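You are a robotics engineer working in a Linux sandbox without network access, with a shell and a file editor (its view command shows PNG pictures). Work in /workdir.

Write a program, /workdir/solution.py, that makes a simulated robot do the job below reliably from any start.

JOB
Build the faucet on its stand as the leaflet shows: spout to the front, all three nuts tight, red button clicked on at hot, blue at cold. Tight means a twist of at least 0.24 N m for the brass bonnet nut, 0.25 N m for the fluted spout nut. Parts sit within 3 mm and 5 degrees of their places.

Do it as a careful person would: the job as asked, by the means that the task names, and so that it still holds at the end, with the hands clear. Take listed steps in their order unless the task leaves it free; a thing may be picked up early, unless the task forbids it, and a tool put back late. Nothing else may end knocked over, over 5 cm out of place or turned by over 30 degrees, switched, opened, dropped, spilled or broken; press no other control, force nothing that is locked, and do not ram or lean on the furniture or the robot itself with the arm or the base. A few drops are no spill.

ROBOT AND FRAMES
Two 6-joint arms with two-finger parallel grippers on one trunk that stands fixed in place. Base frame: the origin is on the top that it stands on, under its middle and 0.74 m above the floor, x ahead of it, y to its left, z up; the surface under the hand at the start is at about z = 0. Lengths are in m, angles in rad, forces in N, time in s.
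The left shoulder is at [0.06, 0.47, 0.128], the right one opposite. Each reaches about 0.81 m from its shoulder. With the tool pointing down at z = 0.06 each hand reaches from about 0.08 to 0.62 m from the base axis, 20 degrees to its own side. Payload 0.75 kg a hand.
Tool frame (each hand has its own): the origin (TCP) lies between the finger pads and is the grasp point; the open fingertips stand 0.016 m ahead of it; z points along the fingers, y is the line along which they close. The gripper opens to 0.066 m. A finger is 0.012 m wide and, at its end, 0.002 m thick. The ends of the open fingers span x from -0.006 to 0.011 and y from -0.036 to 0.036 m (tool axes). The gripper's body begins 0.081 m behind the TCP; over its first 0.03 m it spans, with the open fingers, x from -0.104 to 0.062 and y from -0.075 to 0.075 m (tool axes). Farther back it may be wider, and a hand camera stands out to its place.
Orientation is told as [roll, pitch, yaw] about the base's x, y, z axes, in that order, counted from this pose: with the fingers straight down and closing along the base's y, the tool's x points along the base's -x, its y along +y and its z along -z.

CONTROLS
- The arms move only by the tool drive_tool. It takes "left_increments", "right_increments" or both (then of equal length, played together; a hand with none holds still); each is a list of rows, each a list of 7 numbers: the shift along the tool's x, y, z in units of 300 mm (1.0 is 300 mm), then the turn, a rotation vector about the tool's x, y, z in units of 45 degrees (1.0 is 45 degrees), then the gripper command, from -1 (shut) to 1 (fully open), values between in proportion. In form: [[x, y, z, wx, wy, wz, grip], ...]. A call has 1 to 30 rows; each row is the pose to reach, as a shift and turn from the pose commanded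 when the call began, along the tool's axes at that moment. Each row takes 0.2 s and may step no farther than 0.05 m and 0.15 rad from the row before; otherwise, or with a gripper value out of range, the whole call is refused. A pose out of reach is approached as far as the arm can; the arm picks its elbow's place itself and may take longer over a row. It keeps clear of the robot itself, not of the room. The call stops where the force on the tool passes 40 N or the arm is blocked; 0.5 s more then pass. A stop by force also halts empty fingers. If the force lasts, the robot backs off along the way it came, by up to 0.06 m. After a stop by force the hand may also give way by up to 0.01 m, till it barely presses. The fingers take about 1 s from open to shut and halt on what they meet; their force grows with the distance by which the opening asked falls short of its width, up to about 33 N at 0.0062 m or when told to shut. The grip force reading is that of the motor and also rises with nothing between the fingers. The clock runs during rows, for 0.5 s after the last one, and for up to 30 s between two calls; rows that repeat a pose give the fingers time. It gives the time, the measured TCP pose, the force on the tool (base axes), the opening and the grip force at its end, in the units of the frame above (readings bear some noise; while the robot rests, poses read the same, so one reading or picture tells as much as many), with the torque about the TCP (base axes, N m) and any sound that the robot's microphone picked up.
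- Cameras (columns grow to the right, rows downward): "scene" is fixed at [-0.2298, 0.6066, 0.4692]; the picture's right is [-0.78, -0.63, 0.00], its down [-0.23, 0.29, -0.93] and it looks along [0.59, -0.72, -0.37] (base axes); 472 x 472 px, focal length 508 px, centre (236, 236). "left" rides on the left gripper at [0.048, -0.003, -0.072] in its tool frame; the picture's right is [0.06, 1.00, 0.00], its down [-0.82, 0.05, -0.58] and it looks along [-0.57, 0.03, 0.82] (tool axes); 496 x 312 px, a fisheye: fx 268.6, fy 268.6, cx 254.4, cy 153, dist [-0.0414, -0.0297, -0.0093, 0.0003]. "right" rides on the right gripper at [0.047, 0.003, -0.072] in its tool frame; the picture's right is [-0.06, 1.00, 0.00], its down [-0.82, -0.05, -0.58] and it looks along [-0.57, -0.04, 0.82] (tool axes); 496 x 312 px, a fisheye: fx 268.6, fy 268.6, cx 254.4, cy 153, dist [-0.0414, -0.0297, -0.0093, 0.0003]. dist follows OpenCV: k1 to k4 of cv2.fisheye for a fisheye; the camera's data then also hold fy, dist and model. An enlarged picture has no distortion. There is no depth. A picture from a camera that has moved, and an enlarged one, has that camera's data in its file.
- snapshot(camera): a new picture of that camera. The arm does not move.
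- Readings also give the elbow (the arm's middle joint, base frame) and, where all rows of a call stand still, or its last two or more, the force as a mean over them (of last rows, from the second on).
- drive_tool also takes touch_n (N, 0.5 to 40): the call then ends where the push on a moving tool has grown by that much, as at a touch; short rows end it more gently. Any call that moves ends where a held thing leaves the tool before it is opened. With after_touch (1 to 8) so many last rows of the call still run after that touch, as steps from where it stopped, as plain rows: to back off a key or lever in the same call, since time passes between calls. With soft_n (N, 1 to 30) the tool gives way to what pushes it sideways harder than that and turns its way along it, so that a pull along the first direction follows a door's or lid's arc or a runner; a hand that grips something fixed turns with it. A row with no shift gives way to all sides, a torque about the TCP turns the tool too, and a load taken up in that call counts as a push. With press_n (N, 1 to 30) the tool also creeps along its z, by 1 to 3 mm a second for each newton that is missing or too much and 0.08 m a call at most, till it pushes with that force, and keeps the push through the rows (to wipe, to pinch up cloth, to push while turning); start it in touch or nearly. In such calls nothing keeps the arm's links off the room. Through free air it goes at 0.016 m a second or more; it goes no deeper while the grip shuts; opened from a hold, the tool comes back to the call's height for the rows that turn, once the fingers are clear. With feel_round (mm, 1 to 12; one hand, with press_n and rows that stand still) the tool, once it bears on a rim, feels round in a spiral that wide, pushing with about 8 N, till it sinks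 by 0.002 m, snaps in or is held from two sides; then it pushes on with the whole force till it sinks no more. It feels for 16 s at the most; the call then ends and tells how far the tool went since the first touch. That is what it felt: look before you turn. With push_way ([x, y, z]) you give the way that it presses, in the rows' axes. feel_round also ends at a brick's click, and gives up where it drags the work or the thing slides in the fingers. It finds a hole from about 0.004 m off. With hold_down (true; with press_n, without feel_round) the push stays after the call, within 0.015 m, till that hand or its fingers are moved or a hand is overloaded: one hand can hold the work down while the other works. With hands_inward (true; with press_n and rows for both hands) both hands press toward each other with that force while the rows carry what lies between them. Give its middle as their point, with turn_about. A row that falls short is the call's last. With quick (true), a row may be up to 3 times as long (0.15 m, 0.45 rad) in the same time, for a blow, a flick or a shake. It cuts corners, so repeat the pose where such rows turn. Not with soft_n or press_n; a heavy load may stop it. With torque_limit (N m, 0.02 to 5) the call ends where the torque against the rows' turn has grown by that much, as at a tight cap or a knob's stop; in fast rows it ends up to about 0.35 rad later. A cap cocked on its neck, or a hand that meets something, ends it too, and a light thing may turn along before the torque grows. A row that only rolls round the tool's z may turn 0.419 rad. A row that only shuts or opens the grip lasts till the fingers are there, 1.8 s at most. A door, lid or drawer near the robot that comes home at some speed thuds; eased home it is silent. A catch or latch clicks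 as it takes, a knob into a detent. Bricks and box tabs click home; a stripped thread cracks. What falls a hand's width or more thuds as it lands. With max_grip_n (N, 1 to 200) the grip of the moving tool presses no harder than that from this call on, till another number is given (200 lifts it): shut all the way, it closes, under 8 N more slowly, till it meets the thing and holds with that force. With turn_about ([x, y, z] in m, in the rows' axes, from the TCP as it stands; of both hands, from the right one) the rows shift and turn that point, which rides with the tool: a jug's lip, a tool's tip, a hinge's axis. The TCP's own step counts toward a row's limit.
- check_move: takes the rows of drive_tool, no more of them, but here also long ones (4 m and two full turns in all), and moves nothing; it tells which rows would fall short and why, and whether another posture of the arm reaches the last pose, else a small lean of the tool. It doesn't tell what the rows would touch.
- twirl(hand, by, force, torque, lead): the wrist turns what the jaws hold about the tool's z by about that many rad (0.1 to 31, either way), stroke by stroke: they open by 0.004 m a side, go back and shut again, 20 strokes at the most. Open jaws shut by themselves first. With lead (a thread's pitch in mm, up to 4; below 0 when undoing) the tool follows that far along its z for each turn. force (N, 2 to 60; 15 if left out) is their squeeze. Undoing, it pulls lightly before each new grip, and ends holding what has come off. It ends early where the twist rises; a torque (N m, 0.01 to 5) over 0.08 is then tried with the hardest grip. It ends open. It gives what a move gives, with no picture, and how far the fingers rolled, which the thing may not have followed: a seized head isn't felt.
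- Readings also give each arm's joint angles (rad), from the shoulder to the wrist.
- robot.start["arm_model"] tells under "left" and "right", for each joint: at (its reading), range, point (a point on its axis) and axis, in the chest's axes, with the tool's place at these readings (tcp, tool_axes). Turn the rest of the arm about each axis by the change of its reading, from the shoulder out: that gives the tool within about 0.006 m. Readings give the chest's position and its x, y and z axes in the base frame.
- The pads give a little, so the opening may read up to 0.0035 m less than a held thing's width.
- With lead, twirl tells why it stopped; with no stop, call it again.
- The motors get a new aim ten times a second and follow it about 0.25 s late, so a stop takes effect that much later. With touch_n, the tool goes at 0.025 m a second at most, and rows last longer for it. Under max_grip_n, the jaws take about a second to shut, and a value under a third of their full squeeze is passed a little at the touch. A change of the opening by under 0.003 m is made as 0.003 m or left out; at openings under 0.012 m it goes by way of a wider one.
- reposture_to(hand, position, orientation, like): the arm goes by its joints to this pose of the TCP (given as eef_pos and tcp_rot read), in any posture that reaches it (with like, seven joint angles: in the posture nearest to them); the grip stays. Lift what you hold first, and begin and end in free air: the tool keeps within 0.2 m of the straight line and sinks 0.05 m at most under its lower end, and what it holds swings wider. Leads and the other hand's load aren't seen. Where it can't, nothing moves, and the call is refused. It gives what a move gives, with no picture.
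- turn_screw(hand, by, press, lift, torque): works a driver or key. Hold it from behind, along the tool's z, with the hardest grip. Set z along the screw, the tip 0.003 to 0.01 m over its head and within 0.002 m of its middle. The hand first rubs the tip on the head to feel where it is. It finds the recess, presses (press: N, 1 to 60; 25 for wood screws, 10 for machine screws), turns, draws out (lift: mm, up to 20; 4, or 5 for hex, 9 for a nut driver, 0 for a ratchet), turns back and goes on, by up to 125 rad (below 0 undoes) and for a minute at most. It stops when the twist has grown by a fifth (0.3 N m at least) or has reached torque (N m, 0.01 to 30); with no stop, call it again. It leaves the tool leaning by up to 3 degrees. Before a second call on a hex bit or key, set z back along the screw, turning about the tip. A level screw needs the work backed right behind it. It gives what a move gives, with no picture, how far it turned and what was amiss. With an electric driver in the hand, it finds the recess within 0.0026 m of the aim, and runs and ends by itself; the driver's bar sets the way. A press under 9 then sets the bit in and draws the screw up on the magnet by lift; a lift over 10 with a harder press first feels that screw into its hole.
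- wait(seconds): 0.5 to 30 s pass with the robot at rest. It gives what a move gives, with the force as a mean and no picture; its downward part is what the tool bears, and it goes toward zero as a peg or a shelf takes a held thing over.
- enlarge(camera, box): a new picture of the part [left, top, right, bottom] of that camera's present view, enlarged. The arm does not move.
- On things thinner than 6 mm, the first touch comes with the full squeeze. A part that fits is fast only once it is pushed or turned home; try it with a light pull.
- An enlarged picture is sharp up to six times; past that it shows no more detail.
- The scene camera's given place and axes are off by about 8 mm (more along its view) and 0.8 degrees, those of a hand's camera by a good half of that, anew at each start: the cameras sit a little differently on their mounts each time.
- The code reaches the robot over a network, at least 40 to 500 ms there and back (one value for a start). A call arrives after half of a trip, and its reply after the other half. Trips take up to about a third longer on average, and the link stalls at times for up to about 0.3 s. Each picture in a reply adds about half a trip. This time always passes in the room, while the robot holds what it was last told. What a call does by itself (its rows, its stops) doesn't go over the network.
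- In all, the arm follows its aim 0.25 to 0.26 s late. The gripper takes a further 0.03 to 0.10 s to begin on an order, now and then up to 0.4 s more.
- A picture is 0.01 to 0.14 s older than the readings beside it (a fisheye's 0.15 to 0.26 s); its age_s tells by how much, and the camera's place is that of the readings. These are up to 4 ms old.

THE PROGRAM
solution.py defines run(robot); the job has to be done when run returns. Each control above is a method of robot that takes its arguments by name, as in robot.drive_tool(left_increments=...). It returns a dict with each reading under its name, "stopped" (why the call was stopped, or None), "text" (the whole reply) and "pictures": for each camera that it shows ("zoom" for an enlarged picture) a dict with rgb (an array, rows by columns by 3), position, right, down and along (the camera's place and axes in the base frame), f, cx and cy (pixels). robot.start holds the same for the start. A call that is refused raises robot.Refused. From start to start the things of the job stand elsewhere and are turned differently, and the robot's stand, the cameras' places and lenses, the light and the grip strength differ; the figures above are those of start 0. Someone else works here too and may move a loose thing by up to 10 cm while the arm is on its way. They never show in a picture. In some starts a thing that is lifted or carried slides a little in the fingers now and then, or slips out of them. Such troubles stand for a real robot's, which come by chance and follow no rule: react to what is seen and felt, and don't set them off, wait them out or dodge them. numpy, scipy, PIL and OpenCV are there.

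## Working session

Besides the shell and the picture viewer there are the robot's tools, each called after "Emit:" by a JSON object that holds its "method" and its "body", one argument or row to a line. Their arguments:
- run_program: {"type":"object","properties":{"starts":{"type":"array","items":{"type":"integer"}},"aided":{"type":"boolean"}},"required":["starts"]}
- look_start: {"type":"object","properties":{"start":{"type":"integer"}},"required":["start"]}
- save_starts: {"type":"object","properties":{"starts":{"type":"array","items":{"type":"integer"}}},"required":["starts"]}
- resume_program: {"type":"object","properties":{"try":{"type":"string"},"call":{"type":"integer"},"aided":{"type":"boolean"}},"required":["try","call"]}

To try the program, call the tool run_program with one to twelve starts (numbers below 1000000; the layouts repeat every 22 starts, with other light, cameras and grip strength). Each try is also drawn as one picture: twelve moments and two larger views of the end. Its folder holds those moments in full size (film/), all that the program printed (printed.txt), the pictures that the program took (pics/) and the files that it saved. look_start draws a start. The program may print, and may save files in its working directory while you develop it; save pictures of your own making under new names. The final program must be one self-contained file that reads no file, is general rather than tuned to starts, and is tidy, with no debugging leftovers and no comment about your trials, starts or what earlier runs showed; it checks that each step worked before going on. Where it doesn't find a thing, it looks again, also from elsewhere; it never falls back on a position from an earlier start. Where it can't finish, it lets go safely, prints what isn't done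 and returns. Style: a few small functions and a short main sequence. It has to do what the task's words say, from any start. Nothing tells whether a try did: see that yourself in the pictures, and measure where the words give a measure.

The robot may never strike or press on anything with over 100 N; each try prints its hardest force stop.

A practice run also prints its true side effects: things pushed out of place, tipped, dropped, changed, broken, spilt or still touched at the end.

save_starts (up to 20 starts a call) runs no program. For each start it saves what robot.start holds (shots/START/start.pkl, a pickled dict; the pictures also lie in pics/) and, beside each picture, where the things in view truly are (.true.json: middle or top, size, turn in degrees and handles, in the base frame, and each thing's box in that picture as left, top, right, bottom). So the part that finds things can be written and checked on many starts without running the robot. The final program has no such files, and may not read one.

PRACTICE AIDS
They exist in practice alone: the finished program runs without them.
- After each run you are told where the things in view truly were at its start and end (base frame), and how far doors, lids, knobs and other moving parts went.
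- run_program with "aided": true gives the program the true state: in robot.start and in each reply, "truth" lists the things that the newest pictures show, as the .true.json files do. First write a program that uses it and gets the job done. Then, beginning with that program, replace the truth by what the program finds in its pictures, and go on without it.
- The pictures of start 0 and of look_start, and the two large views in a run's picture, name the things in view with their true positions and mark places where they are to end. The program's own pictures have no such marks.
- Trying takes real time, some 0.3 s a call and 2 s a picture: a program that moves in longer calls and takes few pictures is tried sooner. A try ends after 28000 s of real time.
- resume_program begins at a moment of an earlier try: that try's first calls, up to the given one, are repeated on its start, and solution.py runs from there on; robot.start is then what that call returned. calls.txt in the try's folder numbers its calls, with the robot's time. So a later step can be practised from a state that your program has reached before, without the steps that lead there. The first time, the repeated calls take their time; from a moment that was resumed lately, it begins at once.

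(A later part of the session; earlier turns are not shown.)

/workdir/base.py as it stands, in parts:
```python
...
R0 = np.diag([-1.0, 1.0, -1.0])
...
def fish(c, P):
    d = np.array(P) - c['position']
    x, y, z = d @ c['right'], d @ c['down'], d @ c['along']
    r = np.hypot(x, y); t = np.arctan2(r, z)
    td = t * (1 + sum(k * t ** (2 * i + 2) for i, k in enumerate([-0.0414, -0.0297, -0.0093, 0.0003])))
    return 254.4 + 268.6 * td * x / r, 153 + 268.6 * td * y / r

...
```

View /workdir/v/a.png

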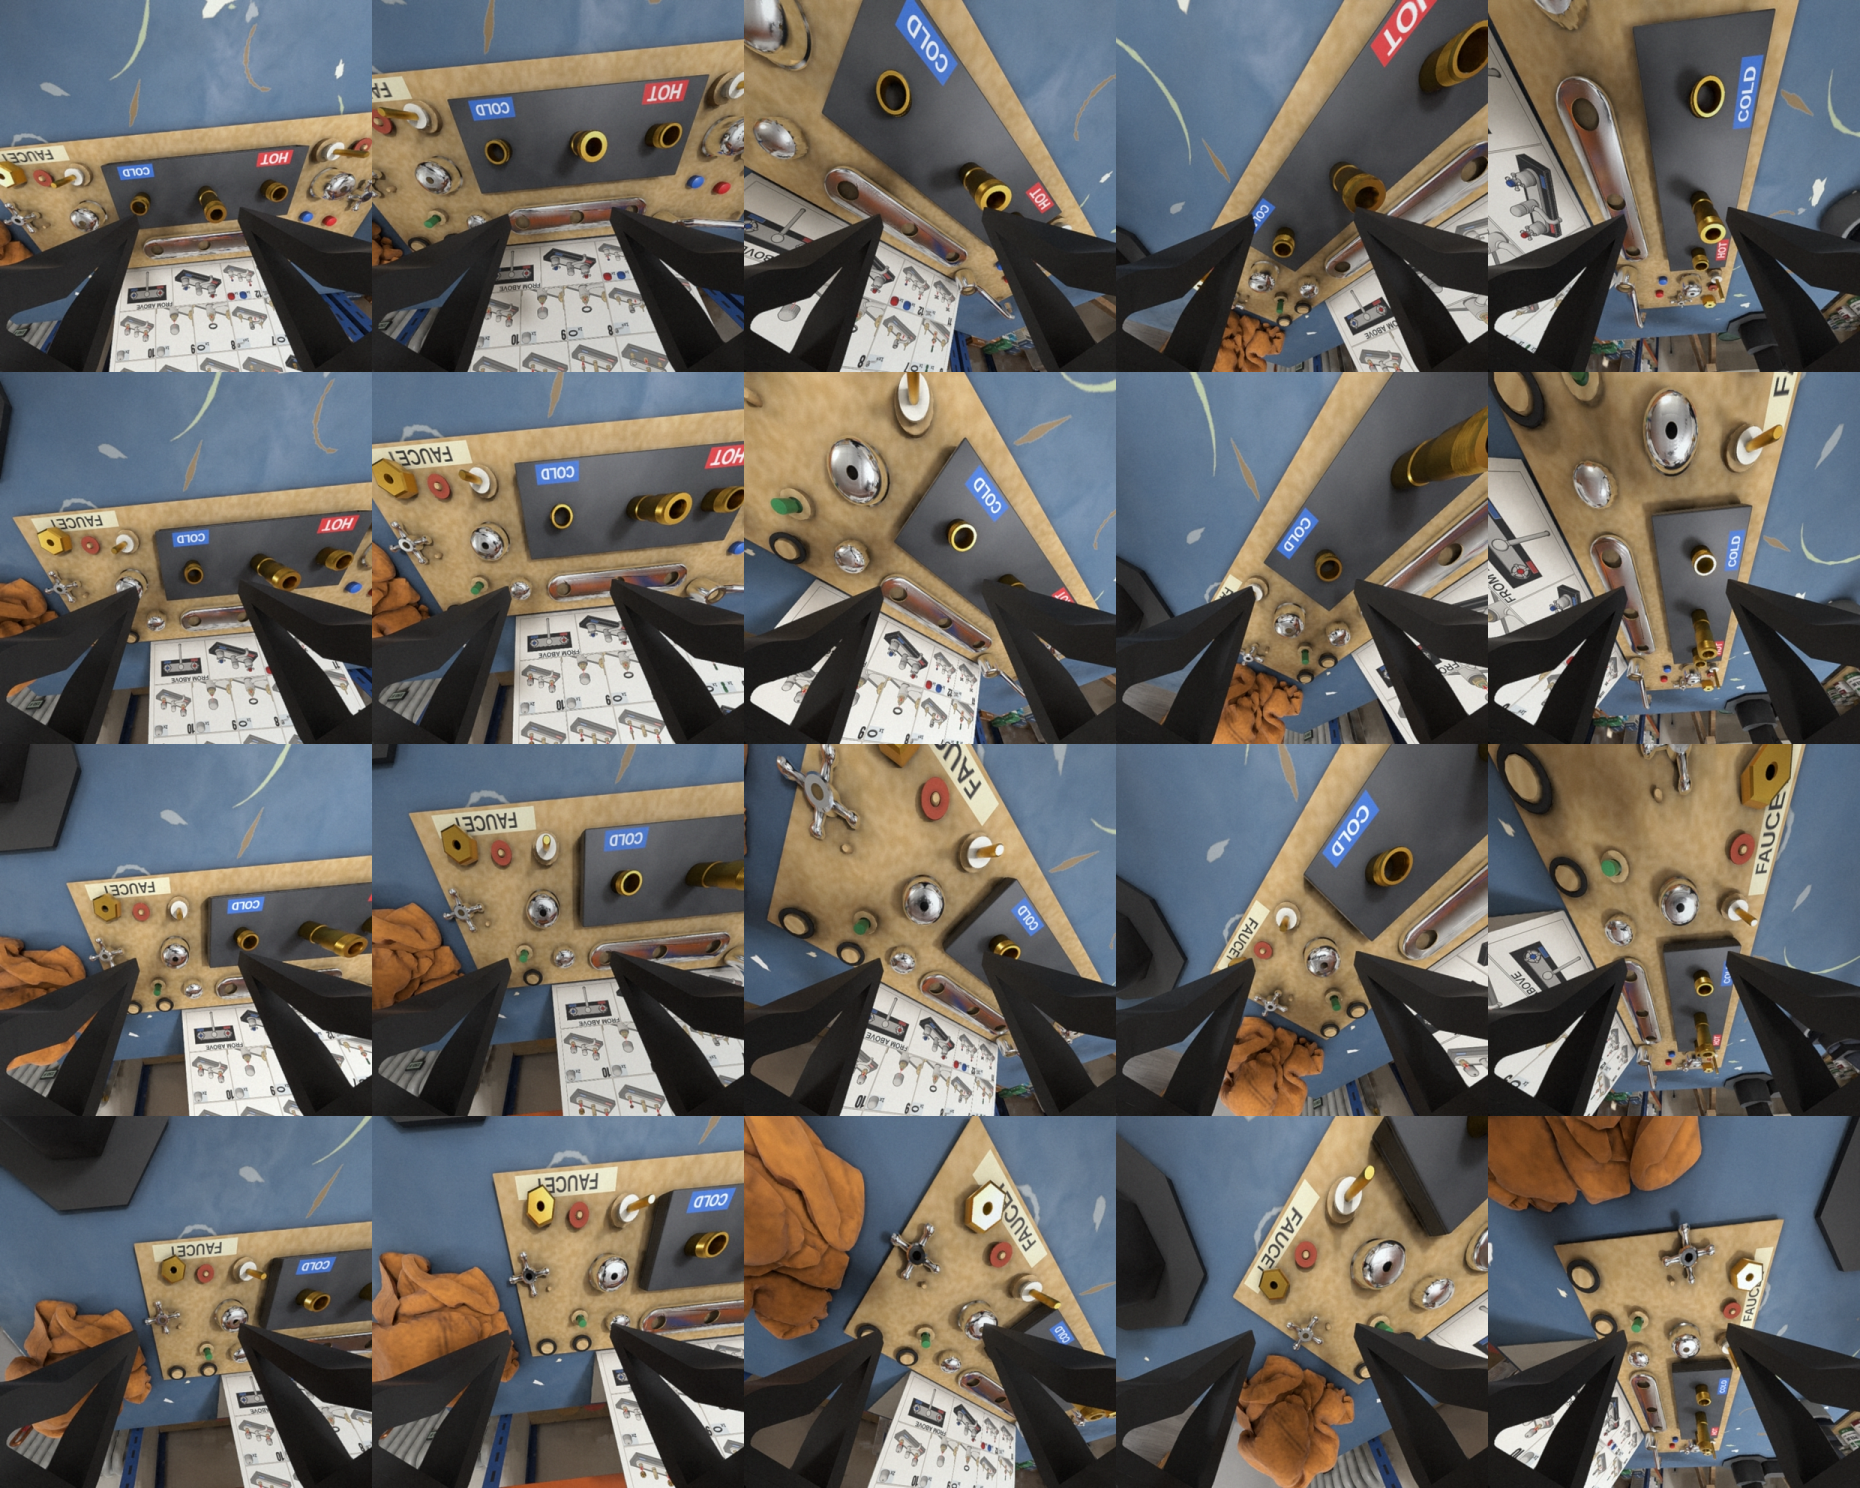

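```bash
cd /workdir; python3 - <<'EOF'
import pickle,numpy as np,cv2,json
from PIL import Image
c=json.load(open('runs/004_start8/pics/003_scene.json'))
im=np.array(Image.open('runs/004_start8/pics/003_scene.png').convert('RGB'))
T=json.load(open('shots/8/pics/000_scene.true.json'))['things']
# PnP from the box centres of small things
P=np.array([t['centre'] for t in T if max(t['size'])<0.07]);U=np.array([[(t['box'][0]+t['box'][2])/2,(t['box'][1]+t['box'][3])/2] for t in T if max(t['size'])<0.07])
K=np.array([[c['f'],0,c['cx']],[0,c['f'],c['cy']],[0,0,1]])
R=np.array([c['right'],c['down'],c['along']]);t=-R@c['position']
ok,rv,tv=cv2.solvePnP(P,U-0.5,K,None,cv2.Rodrigues(R)[0],t.reshape(3,1).copy(),True)
print(np.abs(cv2.projectPoints(P,rv,tv,K,None)[0][:,0]-U+0.5).max())
out=[]
for z in (0.012,0.045):
    xs=np.arange(0.52,0.18,-0.0005);ys=np.arange(0.32,-0.48,-0.0005)
    X,Y=np.meshgrid(xs,ys,indexing='ij')
    uv=cv2.projectPoints(np.stack([X,Y,X*0+z],-1).reshape(-1,3),rv,tv,K,None)[0].reshape(*X.shape,2).astype(np.float32)
    o=cv2.remap(im,uv[...,0],uv[...,1],cv2.INTER_CUBIC)
    for x in np.arange(0.2,0.52,0.05): 
        r=int((0.52-x)/0.0005);cv2.line(o,(0,r),(1600,r),(0,255,0),1);cv2.putText(o,'%.2f'%x,(0,r-2),0,0.5,(0,255,0))
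    for y in np.arange(-0.45,0.32,0.05): 
        r=int((0.32-y)/0.0005);cv2.line(o,(r,0),(r,700),(0,255,0),1);cv2.putText(o,'%.2f'%y,(r+2,14),0,0.5,(0,255,0))
    out.append(o)
cv2.imwrite('v/a.png',np.vstack(out)[...,::-1])
EOF
```

```text
Traceback (most recent call last):
  File "<stdin>", line 3, in <module>
FileNotFoundError: [Errno 2] No such file or directory: 'runs/004_start8/pics/003_scene.json'
```

View /workdir/v/a.png

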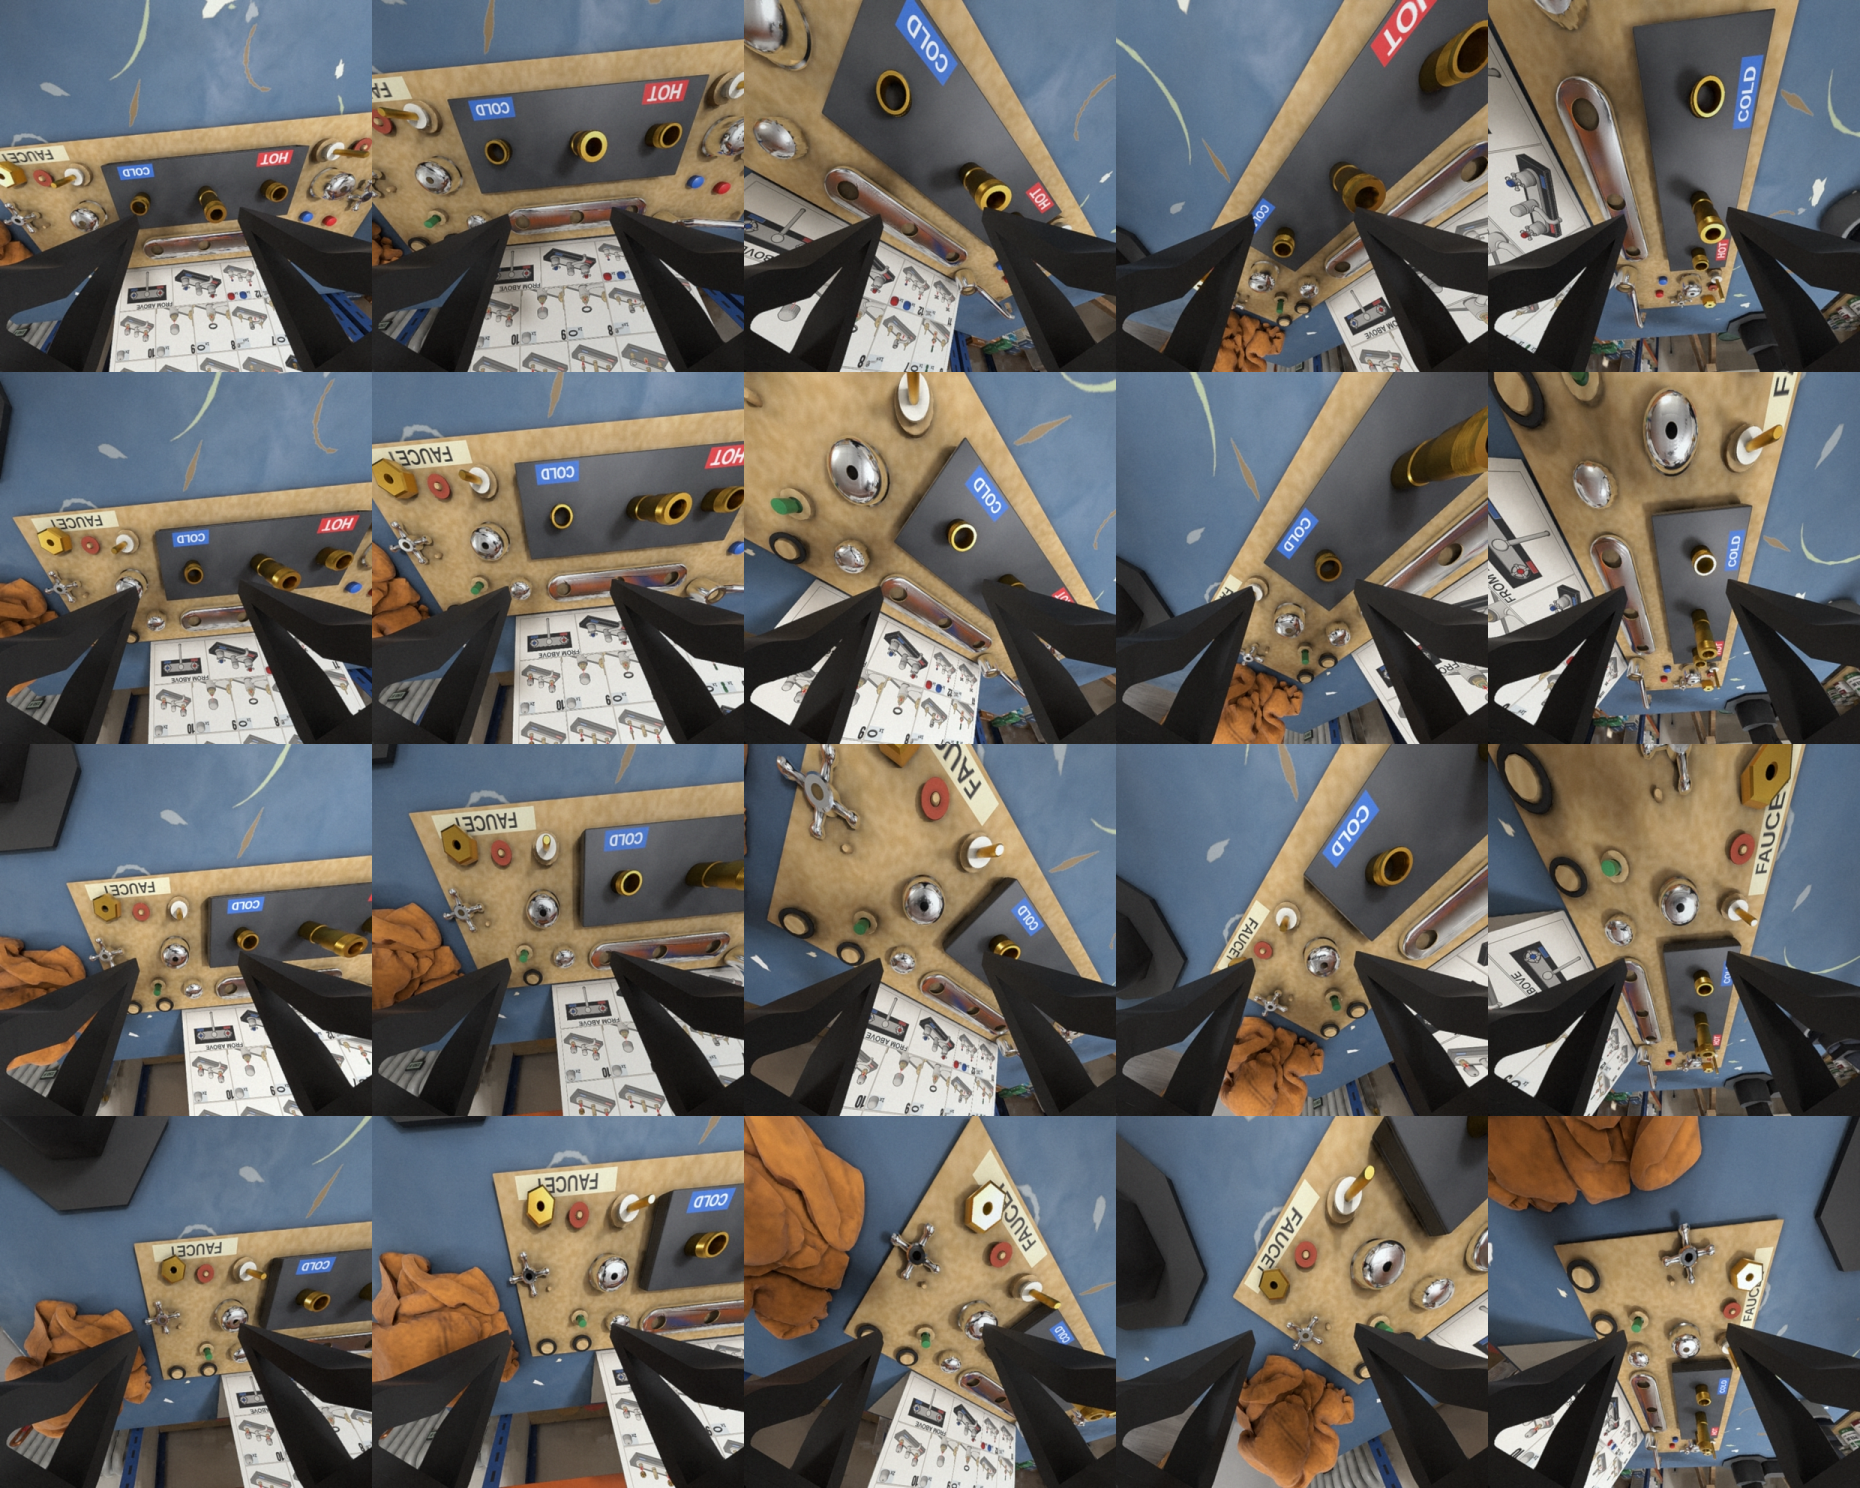

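```bash
cd /workdir; rm v/a.png; python3 - <<'EOF'
import pickle,numpy as np,cv2,json,glob
from PIL import Image
f=sorted(glob.glob('runs/004_start8/pics/*_scene.png'))[-1]
c=json.load(open(f.replace('.png','.json')))
im=np.array(Image.open(f).convert('RGB'))
T=json.load(open('shots/8/pics/000_scene.true.json'))['things']
P=np.array([t['centre'] for t in T if max(t['size'])<0.07]);U=np.array([[(t['box'][0]+t['box'][2])/2,(t['box'][1]+t['box'][3])/2] for t in T if max(t['size'])<0.07])
K=np.array([[c['f'],0,c['cx']],[0,c['f'],c['cy']],[0,0,1]])
R=np.array([c['right'],c['down'],c['along']]);t=-R@c['position']
ok,rv,tv=cv2.solvePnP(P,U-0.5,K,None,cv2.Rodrigues(R)[0],t.reshape(3,1).copy(),True)
print(np.abs(cv2.projectPoints(P,rv,tv,K,None)[0][:,0]-U+0.5).max())
out=[]
for z in (0.012,0.045):
    xs=np.arange(0.50,0.19,-0.0005);ys=np.arange(0.32,-0.48,-0.0005)
    X,Y=np.meshgrid(xs,ys,indexing='ij')
    uv=cv2.projectPoints(np.stack([X,Y,X*0+z],-1).reshape(-1,3),rv,tv,K,None)[0].reshape(*X.shape,2).astype(np.float32)
    o=cv2.remap(im,uv[...,0],uv[...,1],cv2.INTER_CUBIC)
    for x in np.arange(0.2,0.5,0.05): 
        r=int((0.50-x)/0.0005);cv2.line(o,(0,r),(1600,r),(0,255,0),1);cv2.putText(o,'%.2f'%x,(0,r-2),0,0.5,(0,255,0))
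    for y in np.arange(-0.45,0.32,0.05): 
        r=int((0.32-y)/0.0005);cv2.line(o,(r,0),(r,700),(0,255,0),1);cv2.putText(o,'%.2f'%y,(r+2,14),0,0.5,(0,255,0))
    out.append(o)
cv2.imwrite('v/a.png',np.vstack(out)[...,::-1])
EOF
```

```text
1.2495146643385056
```

View /workdir/v/a.png

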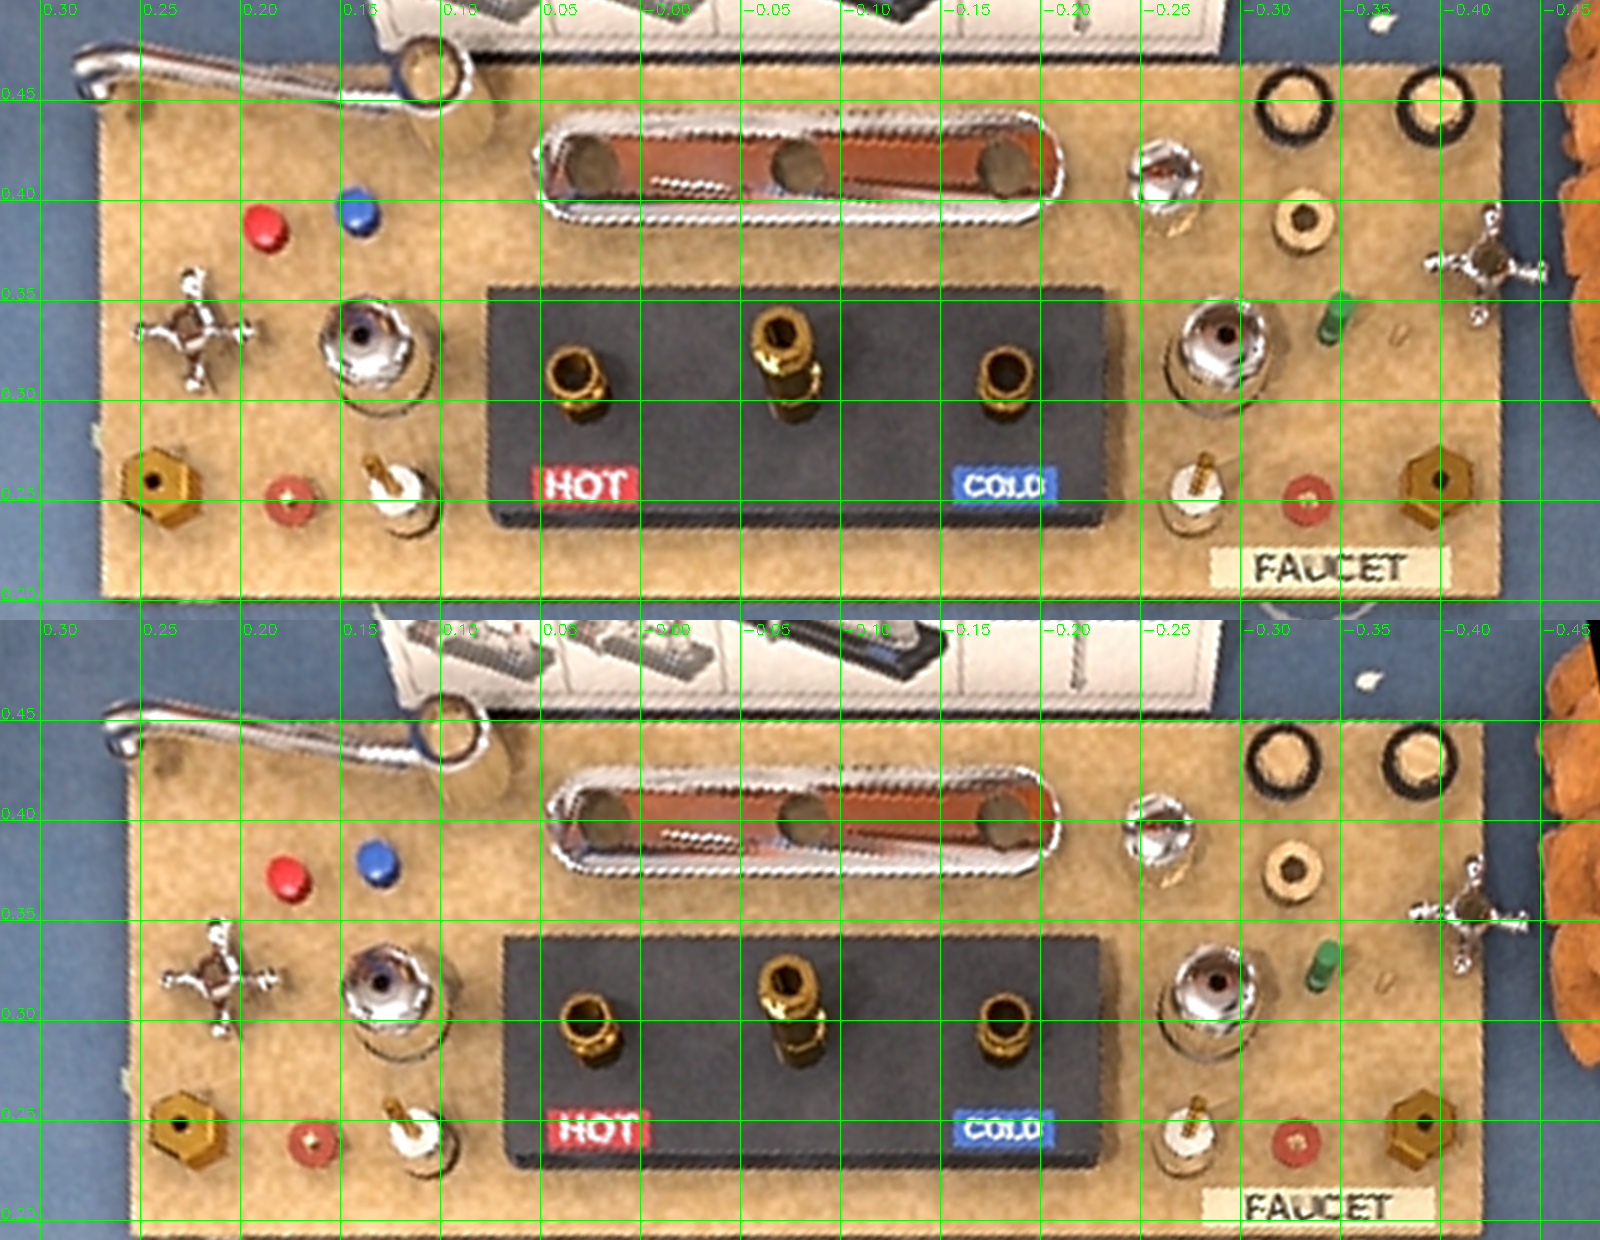

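```bash
cd /workdir; cat > ba.py <<'EOF'
import pickle,numpy as np,cv2,sys
from scipy.spatial.transform import Rotation as Rot
from scipy.optimize import least_squares
from scipy.ndimage import gaussian_filter1d
np.set_printoptions(precision=2,suppress=True,linewidth=200)
class V:
    def __init__(s,pic,org):
        s.rgb=pic['rgb'];s.im=pic['rgb'].astype(np.float32);s.f=pic['f'];s.c=np.array([pic['cx'],pic['cy']])-0.5
        s.R=Rot.from_matrix(np.array([pic['right'],pic['down'],pic['along']]).T).as_matrix();s.p=pic['position']-org
        s.R0,s.p0=s.R.copy(),s.p.copy()
    def proj(s,P,x=None):
        R,p=(s.R,s.p) if x is None else (Rot.from_rotvec(x[3:]).as_matrix()@s.R,s.p+x[:3])
        d=(P-p)@R
        return s.c+s.f*d[:,:2]/np.maximum(d[:,2:],1e-3)
    def apply(s,x): s.R,s.p=Rot.from_rotvec(x[3:]).as_matrix()@s.R,s.p+x[:3]
D=dict(bx0=-0.090,bx1=0.173,by=0.35,sx0=-0.06,sx1=0.05,sy=0.15,sz=0.04,bev=0.001,lx0=-0.055,lx1=-0.037,ly0=0.078,ly1=0.128,fx0=-0.089,fx1=-0.069,fy0=-0.325,fy1=-0.205)
def rect(x0,x1,y0,y1,z,n,cam=None,zb=None,bev=0):
    P=[];N=[];ok=[]
    for a,b,nn,k in (((x0,y0),(x0,y1),(-1,0),n[1]),((x1,y0),(x1,y1),(1,0),n[1]),((x0,y0),(x1,y0),(0,-1),n[0]),((x0,y1),(x1,y1),(0,1),n[0])):
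        t=np.linspace(0.04,0.96,k)[:,None];p=np.c_[np.array(a)*(1-t)+np.array(b)*t,np.full(k,z)];nn=np.array([*nn,0.]);g=True
        if cam is not None:
            out=(cam-p[0])@nn
            if out>0:
                if zb is None: g=False
                else: p[:,2]=zb
            elif bev:
                h=cam[2]-z;m=(nn*h-np.array([0,0,1])*out)/np.hypot(h,out)
                p=p-bev*(nn+[0,0,1])+bev*m
        P.append(p);N.append(np.tile(nn,(k,1)));ok+= [g]*k
    return np.vstack(P),np.vstack(N),np.array(ok)
def model(D,cam):
    parts=[(rect(D['bx0'],D['bx1'],-D['by'],D['by'],0.012,(50,140),cam,0.0),[1,0,-1]),
      (rect(D['sx0'],D['sx1'],-D['sy'],D['sy'],D['sz'],(25,70),cam,None,D['bev']),[-1,0,1]),
      (rect(D['lx0'],D['lx1'],D['ly0'],D['ly1'],D['sz'],(6,14)),[1,-1,0]),
      (rect(D['lx0'],D['lx1'],-D['ly1'],-D['ly0'],D['sz'],(6,14)),[-1,0,1]),
      (rect(D['fx0'],D['fx1'],D['fy0'],D['fy1'],0.012,(6,24)),[-0.3,0.3,1])]
    P=np.vstack([p[0][0] for p in parts]);N=np.vstack([p[0][1] for p in parts]);ok=np.hstack([p[0][2] for p in parts])
    W=np.vstack([np.tile(p[1],(len(p[0][0]),1)) for p in parts]).astype(np.float32)
    K=np.hstack([np.full(len(p[0][0]),i) for i,p in enumerate(parts)])
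    return P,N,ok,W,K
def search(v,P,N,W,reach,thr=8):
    u=v.proj(P);T=np.cross(N,[0,0,1.]);t=v.proj(P+1e-4*T)-u;n=np.c_[t[:,1],-t[:,0]];n/=np.linalg.norm(n,axis=1)[:,None]+1e-12
    n*=np.sign(((v.proj(P+1e-4*N)-u)*n).sum(1))[:,None]
    s=np.arange(-reach-2,reach+2.01,0.5);G=(u[:,None]+s[None,:,None]*n[:,None]).astype(np.float32)
    G=np.clip(G,-1e4,1e4)
    I=cv2.remap(v.im,G[...,0],G[...,1],cv2.INTER_LINEAR,borderMode=cv2.BORDER_REPLICATE)
    d=-gaussian_filter1d((I*W[:,None]).sum(2),1.4,axis=1,order=1)*2
    k=d[:,4:-4].argmax(1)+4;i=np.arange(len(k));a,b,c=d[i,k-1],d[i,k],d[i,k+1]
    off=s[k]+0.5*np.clip(0.5*(a-c)/np.minimum(a-2*b+c,-1e-6),-1,1)
    e=u+off[:,None]*n
    dark=I.max(2); fin=np.minimum(dark[i,k-4],dark[i,k+4])<48
    ok=(b>thr)&(k>4)&(k<len(s)-5)&(e.min(1)>3)&(e.max(1)<492)&((P-v.p)@v.R[:,2]>0.02)&~fin
    return e,n,ok
def fit(v,D,reaches=(30,30,20,12,8,5,3,2,2)):
    for reach in reaches:
        P,N,ok,W,K=model(D,v.p)
        e,n,g=search(v,P,N,W,reach);ok&=g
        v.obs=(ok,e,n)
        f=lambda x:np.r_[((v.proj(P[ok],x)-e[ok])*n[ok]).sum(1),x[:3]*50,x[3:]*5]
        r=least_squares(f,np.zeros(6),loss='cauchy',f_scale=max(0.3,reach/8),x_scale=[1e-3]*3+[5e-3]*3,max_nfev=15)
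        v.apply(r.x)
    res=r.fun[:-6]
    return len(res),(np.abs(res)<0.7).sum(),np.median(np.abs(res))
def draw(v,D):
    o=cv2.resize(v.rgb,None,fx=2,fy=2);P,N,ok,W,K=model(D,v.p)
    for u,g in zip(v.proj(P),v.obs[0]):
        if abs(u).max()<1e3: cv2.circle(o,tuple((u*2+0.5).round().astype(int)),1,(0,255,0) if g else (255,0,255),-1)
    return o
def load(run,tags):
    L=pickle.load(open(f'runs/{run}/log.pkl','rb'))
    x=[t for t in L[0]['truth'] if t['name']=='chrome deck plate'][0]['centre'][0]-0.409
    org=np.array([0.295+x,-0.08,0]);out=[]
    for d in L:
        if d.get('tag') in tags:
            v=V(d['pictures']['zoom'],org);v.d=d;v.org=org;out.append(v)
    return L,out
if __name__=='__main__':
    for run in ('006_start19','006_start9'):
        L,Vs=load(run,['wide'])
        for i,v in enumerate(Vs):
            q=fit(v,D)
            print(i,v.d['side'][0],v.p0*1000,'dp',(v.p-v.p0)*1000,'dR',np.degrees(Rot.from_matrix(v.R@v.R0.T).as_rotvec()),q[:2],round(q[2],2))
    M=np.vstack([np.hstack([draw(Vs[i],D) for i in r]) for r in ((1,12),(21,34))]);cv2.imwrite('v/a.png',M[...,::-1])
EOF
python3 ba.py
```

```text
0 r [-83.7 -39.1 276.4] dp [-2.18 -3.65  0.21] dR [ 3.05  1.75 -1.16] (376, np.int64(260)) 0.13
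1 r [-15.  -39.2 271.8] dp [-9.2  -4.1  -2.18] dR [ 3.05  0.11 -1.03] (360, np.int64(260)) 0.17
2 r [ -1.7 -73.4 227.4] dp [-5.23 -3.99 -2.6 ] dR [ 2.88  0.54 -1.5 ] (331, np.int64(252)) 0.16
3 r [-55.   -2.9 211. ] dp [-5.35 -0.65 -1.36] dR [ 2.65  0.6  -1.74] (239, np.int64(205)) 0.15
4 r [ 28.5 -88.2 233.9] dp [-1.33 -4.64 -3.32] dR [ 2.86  0.9  -1.51] (354, np.int64(283)) 0.18
5 r [ -79.2 -116.   266.1] dp [-1.49 -0.06  1.29] dR [ 2.73  1.74 -1.41] (358, np.int64(253)) 0.15
6 r [ -14.4 -118.1  273.5] dp [-9.53 -1.92 -2.77] dR [ 3.17 -0.21 -1.21] (403, np.int64(261)) 0.23
7 r [  -1.1 -152.9  226.9] dp [-6.16 -4.88 -3.47] dR [ 3.17  0.11 -1.69] (318, np.int64(253)) 0.12
8 r [-53.5 -83.8 215.5] dp [-6.03  1.01 -1.85] dR [ 2.81  0.25 -1.88] (256, np.int64(212)) 0.17
9 r [  28.1 -169.1  233.8] dp [-2.43 -5.58 -3.82] dR [ 3.02  0.41 -1.71] (367, np.int64(304)) 0.12
10 r [ -80.8 -196.2  268.8] dp [-5.33  1.19 -3.2 ] dR [ 2.65  0.41 -1.36] (284, np.int64(245)) 0.17
11 r [ -16.8 -199.   272.5] dp [-7.07 -0.87 -2.41] dR [ 3.11 -0.26 -1.26] (337, np.int64(233)) 0.25
12 r [  -1.  -233.3  226.1] dp [-6.28 -3.91 -4.06] dR [ 3.31 -0.36 -1.79] (305, np.int64(246)) 0.1
13 r [ -54.4 -163.   218.6] dp [-4.49  2.24 -0.96] dR [ 3.    0.18 -1.89] (214, np.int64(170)) 0.14
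14 r [  29.9 -249.3  232.7] dp [-2.64 -3.1  -4.03] dR [ 3.13 -0.1  -1.79] (438, np.int64(381)) 0.11
15 r [ -79.9 -298.1  268.8] dp [-5.16  0.92 -5.2 ] dR [ 3.25 -0.73 -1.25] (261, np.int64(229)) 0.14
16 r [ -17.3 -300.2  272.6] dp [-7.13 -0.94 -4.26] dR [ 3.55 -1.25 -1.33] (271, np.int64(206)) 0.17
17 r [  -1.4 -333.8  224.4] dp [-6.03 -2.9  -5.34] dR [ 3.39 -1.3  -1.85] (248, np.int64(217)) 0.06
18 r [ -53.5 -264.4  220.5] dp [-3.7   9.92  0.9 ] dR [ 1.68 -0.82 -1.56] (141, np.int64(112)) 0.08
19 r [  29.6 -349.2  231.7] dp [-2.78 -3.16 -4.9 ] dR [ 3.26 -1.07 -1.82] (482, np.int64(405)) 0.13
20 l [-85.  321.1 272. ] dp [-1.26 -8.86  1.65] dR [-2.51  1.28  4.05] (201, np.int64(183)) 0.14
21 l [-14.3 319.4 272.2] dp [-1.95 -3.14  0.06] dR [-3.78  0.85  4.14] (194, np.int64(161)) 0.16
22 l [  2.5 284.  228. ] dp [-14.16 -33.74  21.64] dR [ 1.84 -4.85  2.25] (85, np.int64(82)) 0.04
23 l [-58.2 350.3 218.7] dp [-5.87 -3.48 -1.34] dR [-3.07  1.11  4.44] (279, np.int64(217)) 0.16
24 l [ 30.8 368.5 233.1] dp [-11.32   1.44  -1.81] dR [-2.96  0.34  4.37] (545, np.int64(455)) 0.16
25 l [-83.7 239.2 273.1] dp [-2.82 -7.63  0.82] dR [-2.32  1.27  3.98] (221, np.int64(205)) 0.11
26 l [-15.  238.9 272.3] dp [-6.84 -4.88  1.52] dR [-3.03  0.24  3.8 ] (259, np.int64(186)) 0.13
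27 l [  3.4 203.7 227.4] dp [ 0.45 -1.94  3.31] dR [-3.15  0.46  4.21] (128, np.int64(115)) 0.1
28 l [-58.4 269.6 215.8] dp [-6.16  0.2  -2.03] dR [-3.09  1.38  4.18] (310, np.int64(256)) 0.15
29 l [ 29.4 288.4 233.4] dp [-9.97  1.98 -1.02] dR [-2.79  0.97  4.12] (530, np.int64(431)) 0.29
30 l [-83.9 158.9 274.2] dp [-2.7  -5.74  0.12] dR [-2.14  1.42  3.75] (258, np.int64(234)) 0.09
31 l [-15.4 156.7 272.5] dp [-5.82 -2.7   0.8 ] dR [-2.94  0.64  3.52] (315, np.int64(229)) 0.11
32 l [  2.5 124.  228.7] dp [ 0.19 -2.39  3.25] dR [-2.94  0.61  3.94] (208, np.int64(177)) 0.1
33 l [-58.1 188.9 212.5] dp [-7.31  6.83 -2.48] dR [-2.46  1.19  4.28] (274, np.int64(250)) 0.06
34 l [ 28.6 207.4 233.7] dp [-8.95  3.13 -1.09] dR [-2.66  1.31  3.87] (450, np.int64(355)) 0.25
0 r [-132.4  -37.6  274.1] dp [-0.09  5.13  3.06] dR [ 1.67  0.92 -2.74] (412, np.int64(308)) 0.18
1 r [-64.  -34.6 272.1] dp [-2.42  3.46 -0.57] dR [ 1.57  0.09 -2.51] (355, np.int64(333)) 0.12
2 r [-51.4 -69.4 225.6] dp [-8.56  0.58 -2.6 ] dR [ 2.24 -0.66 -2.78] (350, np.int64(235)) 0.14
3 r [-102.7   -0.7  209.3] dp [4.65 8.03 0.33] dR [ 1.12  0.77 -3.23] (274, np.int64(214)) 0.26
4 r [-20.2 -85.6 232.4] dp [-10.64  -3.61  -2.22] dR [ 2.61 -0.5  -2.88] (441, np.int64(296)) 0.2
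5 r [-129.6 -111.8  264.8] dp [0.07 5.35 2.52] dR [ 1.76  0.63 -2.87] (367, np.int64(277)) 0.17
6 r [ -64.5 -114.8  272.7] dp [-1.78  5.11 -0.36] dR [ 1.47 -0.05 -2.67] (380, np.int64(326)) 0.15
7 r [ -51.1 -150.1  226.5] dp [-8.62  2.21 -3.26] dR [ 2.26 -0.9  -2.99] (335, np.int64(245)) 0.07
8 r [-103.4  -80.8  214.2] dp [ 4.63  3.76 -0.45] dR [ 1.32  0.48 -3.17] (223, np.int64(214)) 0.15
9 r [ -20.2 -166.4  232.7] dp [-10.65  -3.37  -2.73] dR [ 2.62 -0.8  -3.01] (454, np.int64(349)) 0.15
10 r [-129.1 -193.1  267.6] dp [-1.33  5.28 -0.62] dR [ 1.65 -0.12 -2.94] (272, np.int64(237)) 0.13
11 r [ -64.2 -197.2  271.5] dp [-1.38  5.75 -0.46] dR [ 1.47 -0.34 -2.74] (291, np.int64(258)) 0.11
12 r [ -50.  -231.8  225.3] dp [-4.36  0.65 -0.65] dR [ 2.32 -0.27 -3.06] (332, np.int64(247)) 0.16
13 r [-103.1 -161.2  216.6] dp [5.8  6.27 0.05] dR [ 1.02  0.39 -3.22] (202, np.int64(183)) 0.12
14 r [ -20.1 -246.4  231.8] dp [-10.41  -1.66  -2.93] dR [ 2.56 -1.12 -3.08] (480, np.int64(374)) 0.12
15 r [-128.6 -294.6  268.1] dp [-0.42  6.95 -0.52] dR [ 1.47 -0.66 -2.91] (227, np.int64(213)) 0.11
16 r [ -65.2 -296.3  270.5] dp [-0.43  6.59 -0.64] dR [ 1.35 -0.84 -2.79] (255, np.int64(214)) 0.1
17 r [ -50.7 -330.7  223.8] dp [-6.45  1.11 -3.78] dR [ 2.38 -1.42 -3.05] (285, np.int64(248)) 0.12
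18 r [-103.5 -264.2  218.3] dp [4.94 5.78 0.94] dR [ 1.08 -0.54 -3.1 ] (134, np.int64(111)) 0.16
19 r [ -19.4 -347.1  231.2] dp [-10.12  -2.13  -3.57] dR [ 2.53 -1.56 -3.15] (501, np.int64(432)) 0.1
20 l [-135.5  322.3  271.4] dp [-0.37 -9.09 -0.7 ] dR [-1.77  0.13  4.35] (190, np.int64(171)) 0.12
21 l [-65.4 320.3 272.7] dp [ 1.16 -9.07  0.59] dR [-1.68  0.16  4.2 ] (196, np.int64(173)) 0.13
22 l [-47.4 285.7 226.2] dp [ -4.21 -40.15  16.75] dR [ 4.85 -3.43  2.99] (96, np.int64(91)) 0.07
23 l [-107.2  352.5  216.4] dp [-5.37 -6.13 -2.81] dR [-1.76 -0.04  4.67] (267, np.int64(229)) 0.09
24 l [-21.8 369.9 232.4] dp [-8.82 -0.8  -1.84] dR [-1.63  0.15  4.44] (564, np.int64(431)) 0.14
25 l [-133.6  241.7  271.9] dp [ 0.29 -7.24 -0.12] dR [-1.69  0.51  4.27] (208, np.int64(184)) 0.12
26 l [-63.9 240.4 273.2] dp [ 0.45 -8.14  0.27] dR [-1.55  0.25  4.09] (228, np.int64(204)) 0.1
27 l [-47.1 206.2 227.6] dp [ 4.26 -4.59  1.57] dR [-1.6  -0.32  4.3 ] (153, np.int64(144)) 0.15
28 l [-107.4  271.4  214.8] dp [-4.8  -2.81 -2.87] dR [-1.8   0.34  4.31] (348, np.int64(276)) 0.16
29 l [-21.5 289.3 233. ] dp [-7.2  0.5 -1.5] dR [-1.65  0.59  4.21] (575, np.int64(409)) 0.32
30 l [-133.3  161.1  274.7] dp [ 0.53 -6.16 -0.34] dR [-1.63  0.4   4.17] (254, np.int64(226)) 0.12
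31 l [-64.9 160.1 274.5] dp [ 0.15 -6.75 -0.61] dR [-1.45  0.26  3.86] (266, np.int64(240)) 0.11
32 l [-46.1 124.8 223.8] dp [ 3.75 -3.6   0.62] dR [-1.51 -0.27  4.09] (221, np.int64(191)) 0.17
33 l [-106.6  190.7  210.3] dp [-5.01 -4.19 -3.2 ] dR [-1.66  0.34  4.18] (323, np.int64(260)) 0.16
34 l [-20.1 209.9 234.6] dp [-7.04  0.36 -2.39] dR [-1.62  0.75  4.04] (512, np.int64(340)) 0.31
```

```bash
cd /workdir; cat > ba2.py <<'EOF'
from ba import *
import scipy.sparse as sp
Vs=[]
for run in ('006_start19','006_start9'):
    L,W=load(run,['wide'])
    Vs+=[v for i,v in enumerate(W) if i not in (18,22)]
for v in Vs: fit(v,D)
free=[k for k in D if k not in('by','bx0')]
for it in range(4):
    def f(x):
        d=dict(D);d.update({k:D[k]+x[i] for i,k in enumerate(free)});out=[]
        for j,v in enumerate(Vs):
            ok,e,n=v.obs;P=model(d,v.p)[0];y=x[len(free)+6*j:][:6]
            out.append(((v.proj(P[ok],y)-e[ok])*n[ok]).sum(1))
        return np.hstack(out)
    S=sp.lil_matrix((sum(v.obs[0].sum() for v in Vs),len(free)+6*len(Vs)));r=0
    for j,v in enumerate(Vs):
        n=v.obs[0].sum();S[r:r+n,:len(free)]=1;S[r:r+n,len(free)+6*j:len(free)+6*j+6]=1;r+=n
    x=np.zeros(S.shape[1])
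    from scipy.optimize._numdiff import approx_derivative,group_columns
    S=S.tocsr();grp=group_columns(S)
    for k in range(4):
        r=f(x);Jm=approx_derivative(f,x,method='2-point',abs_step=1e-6,sparsity=(S,grp));w=1/(1+(r/[0.8,0.5,0.3,0.3][it])**2)
        H=(Jm.T@sp.diags(w)@Jm).toarray();x-=np.linalg.solve(H+np.eye(len(x))*10,Jm.T@(w*r))
    D.update({k:D[k]+x[i] for i,k in enumerate(free)})
    for j,v in enumerate(Vs): v.apply(x[len(free)+6*j:][:6]);fit(v,D,(2,))
    print({k:round(float(a)*1000,2) for k,a in D.items()},np.median(abs(r)),(abs(r)<0.5).mean())
pickle.dump(D,open('D.pkl','wb'))
EOF
time python3 ba2.py
```

```text
{'bx0': -90.0, 'bx1': 174.51, 'by': 350.0, 'sx0': -57.8, 'sx1': 52.31, 'sy': 150.21, 'sz': 42.34, 'bev': 2.55, 'lx0': -54.44, 'lx1': -35.93, 'ly0': 76.58, 'ly1': 127.0, 'fx0': -89.78, 'fx1': -66.07, 'fy0': -325.33, 'fy1': -205.22} 0.09940685191107959 0.9209093061804404
{'bx0': -90.0, 'bx1': 174.66, 'by': 350.0, 'sx0': -57.65, 'sx1': 52.44, 'sy': 150.15, 'sz': 42.49, 'bev': 2.52, 'lx0': -54.35, 'lx1': -35.91, 'ly0': 76.47, 'ly1': 126.84, 'fx0': -89.85, 'fx1': -66.11, 'fy0': -325.36, 'fy1': -205.14} 0.09719629912230801 0.9230095855035672
{'bx0': -90.0, 'bx1': 174.65, 'by': 350.0, 'sx0': -57.63, 'sx1': 52.46, 'sy': 150.14, 'sz': 42.52, 'bev': 2.5, 'lx0': -54.3, 'lx1': -35.91, 'ly0': 76.48, 'ly1': 126.84, 'fx0': -89.87, 'fx1': -66.1, 'fy0': -325.44, 'fy1': -205.17} 0.08923518663189108 0.917399099217281
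{'bx0': -90.0, 'bx1': 174.65, 'by': 350.0, 'sx0': -57.62, 'sx1': 52.47, 'sy': 150.14, 'sz': 42.53, 'bev': 2.51, 'lx0': -54.29, 'lx1': -35.91, 'ly0': 76.48, 'ly1': 126.83, 'fx0': -89.87, 'fx1': -66.1, 'fy0': -325.47, 'fy1': -205.17} 0.08846702615049923 0.9183003675827061
real	0m25.266s
user	0m24.335s
sys	0m0.458s
```

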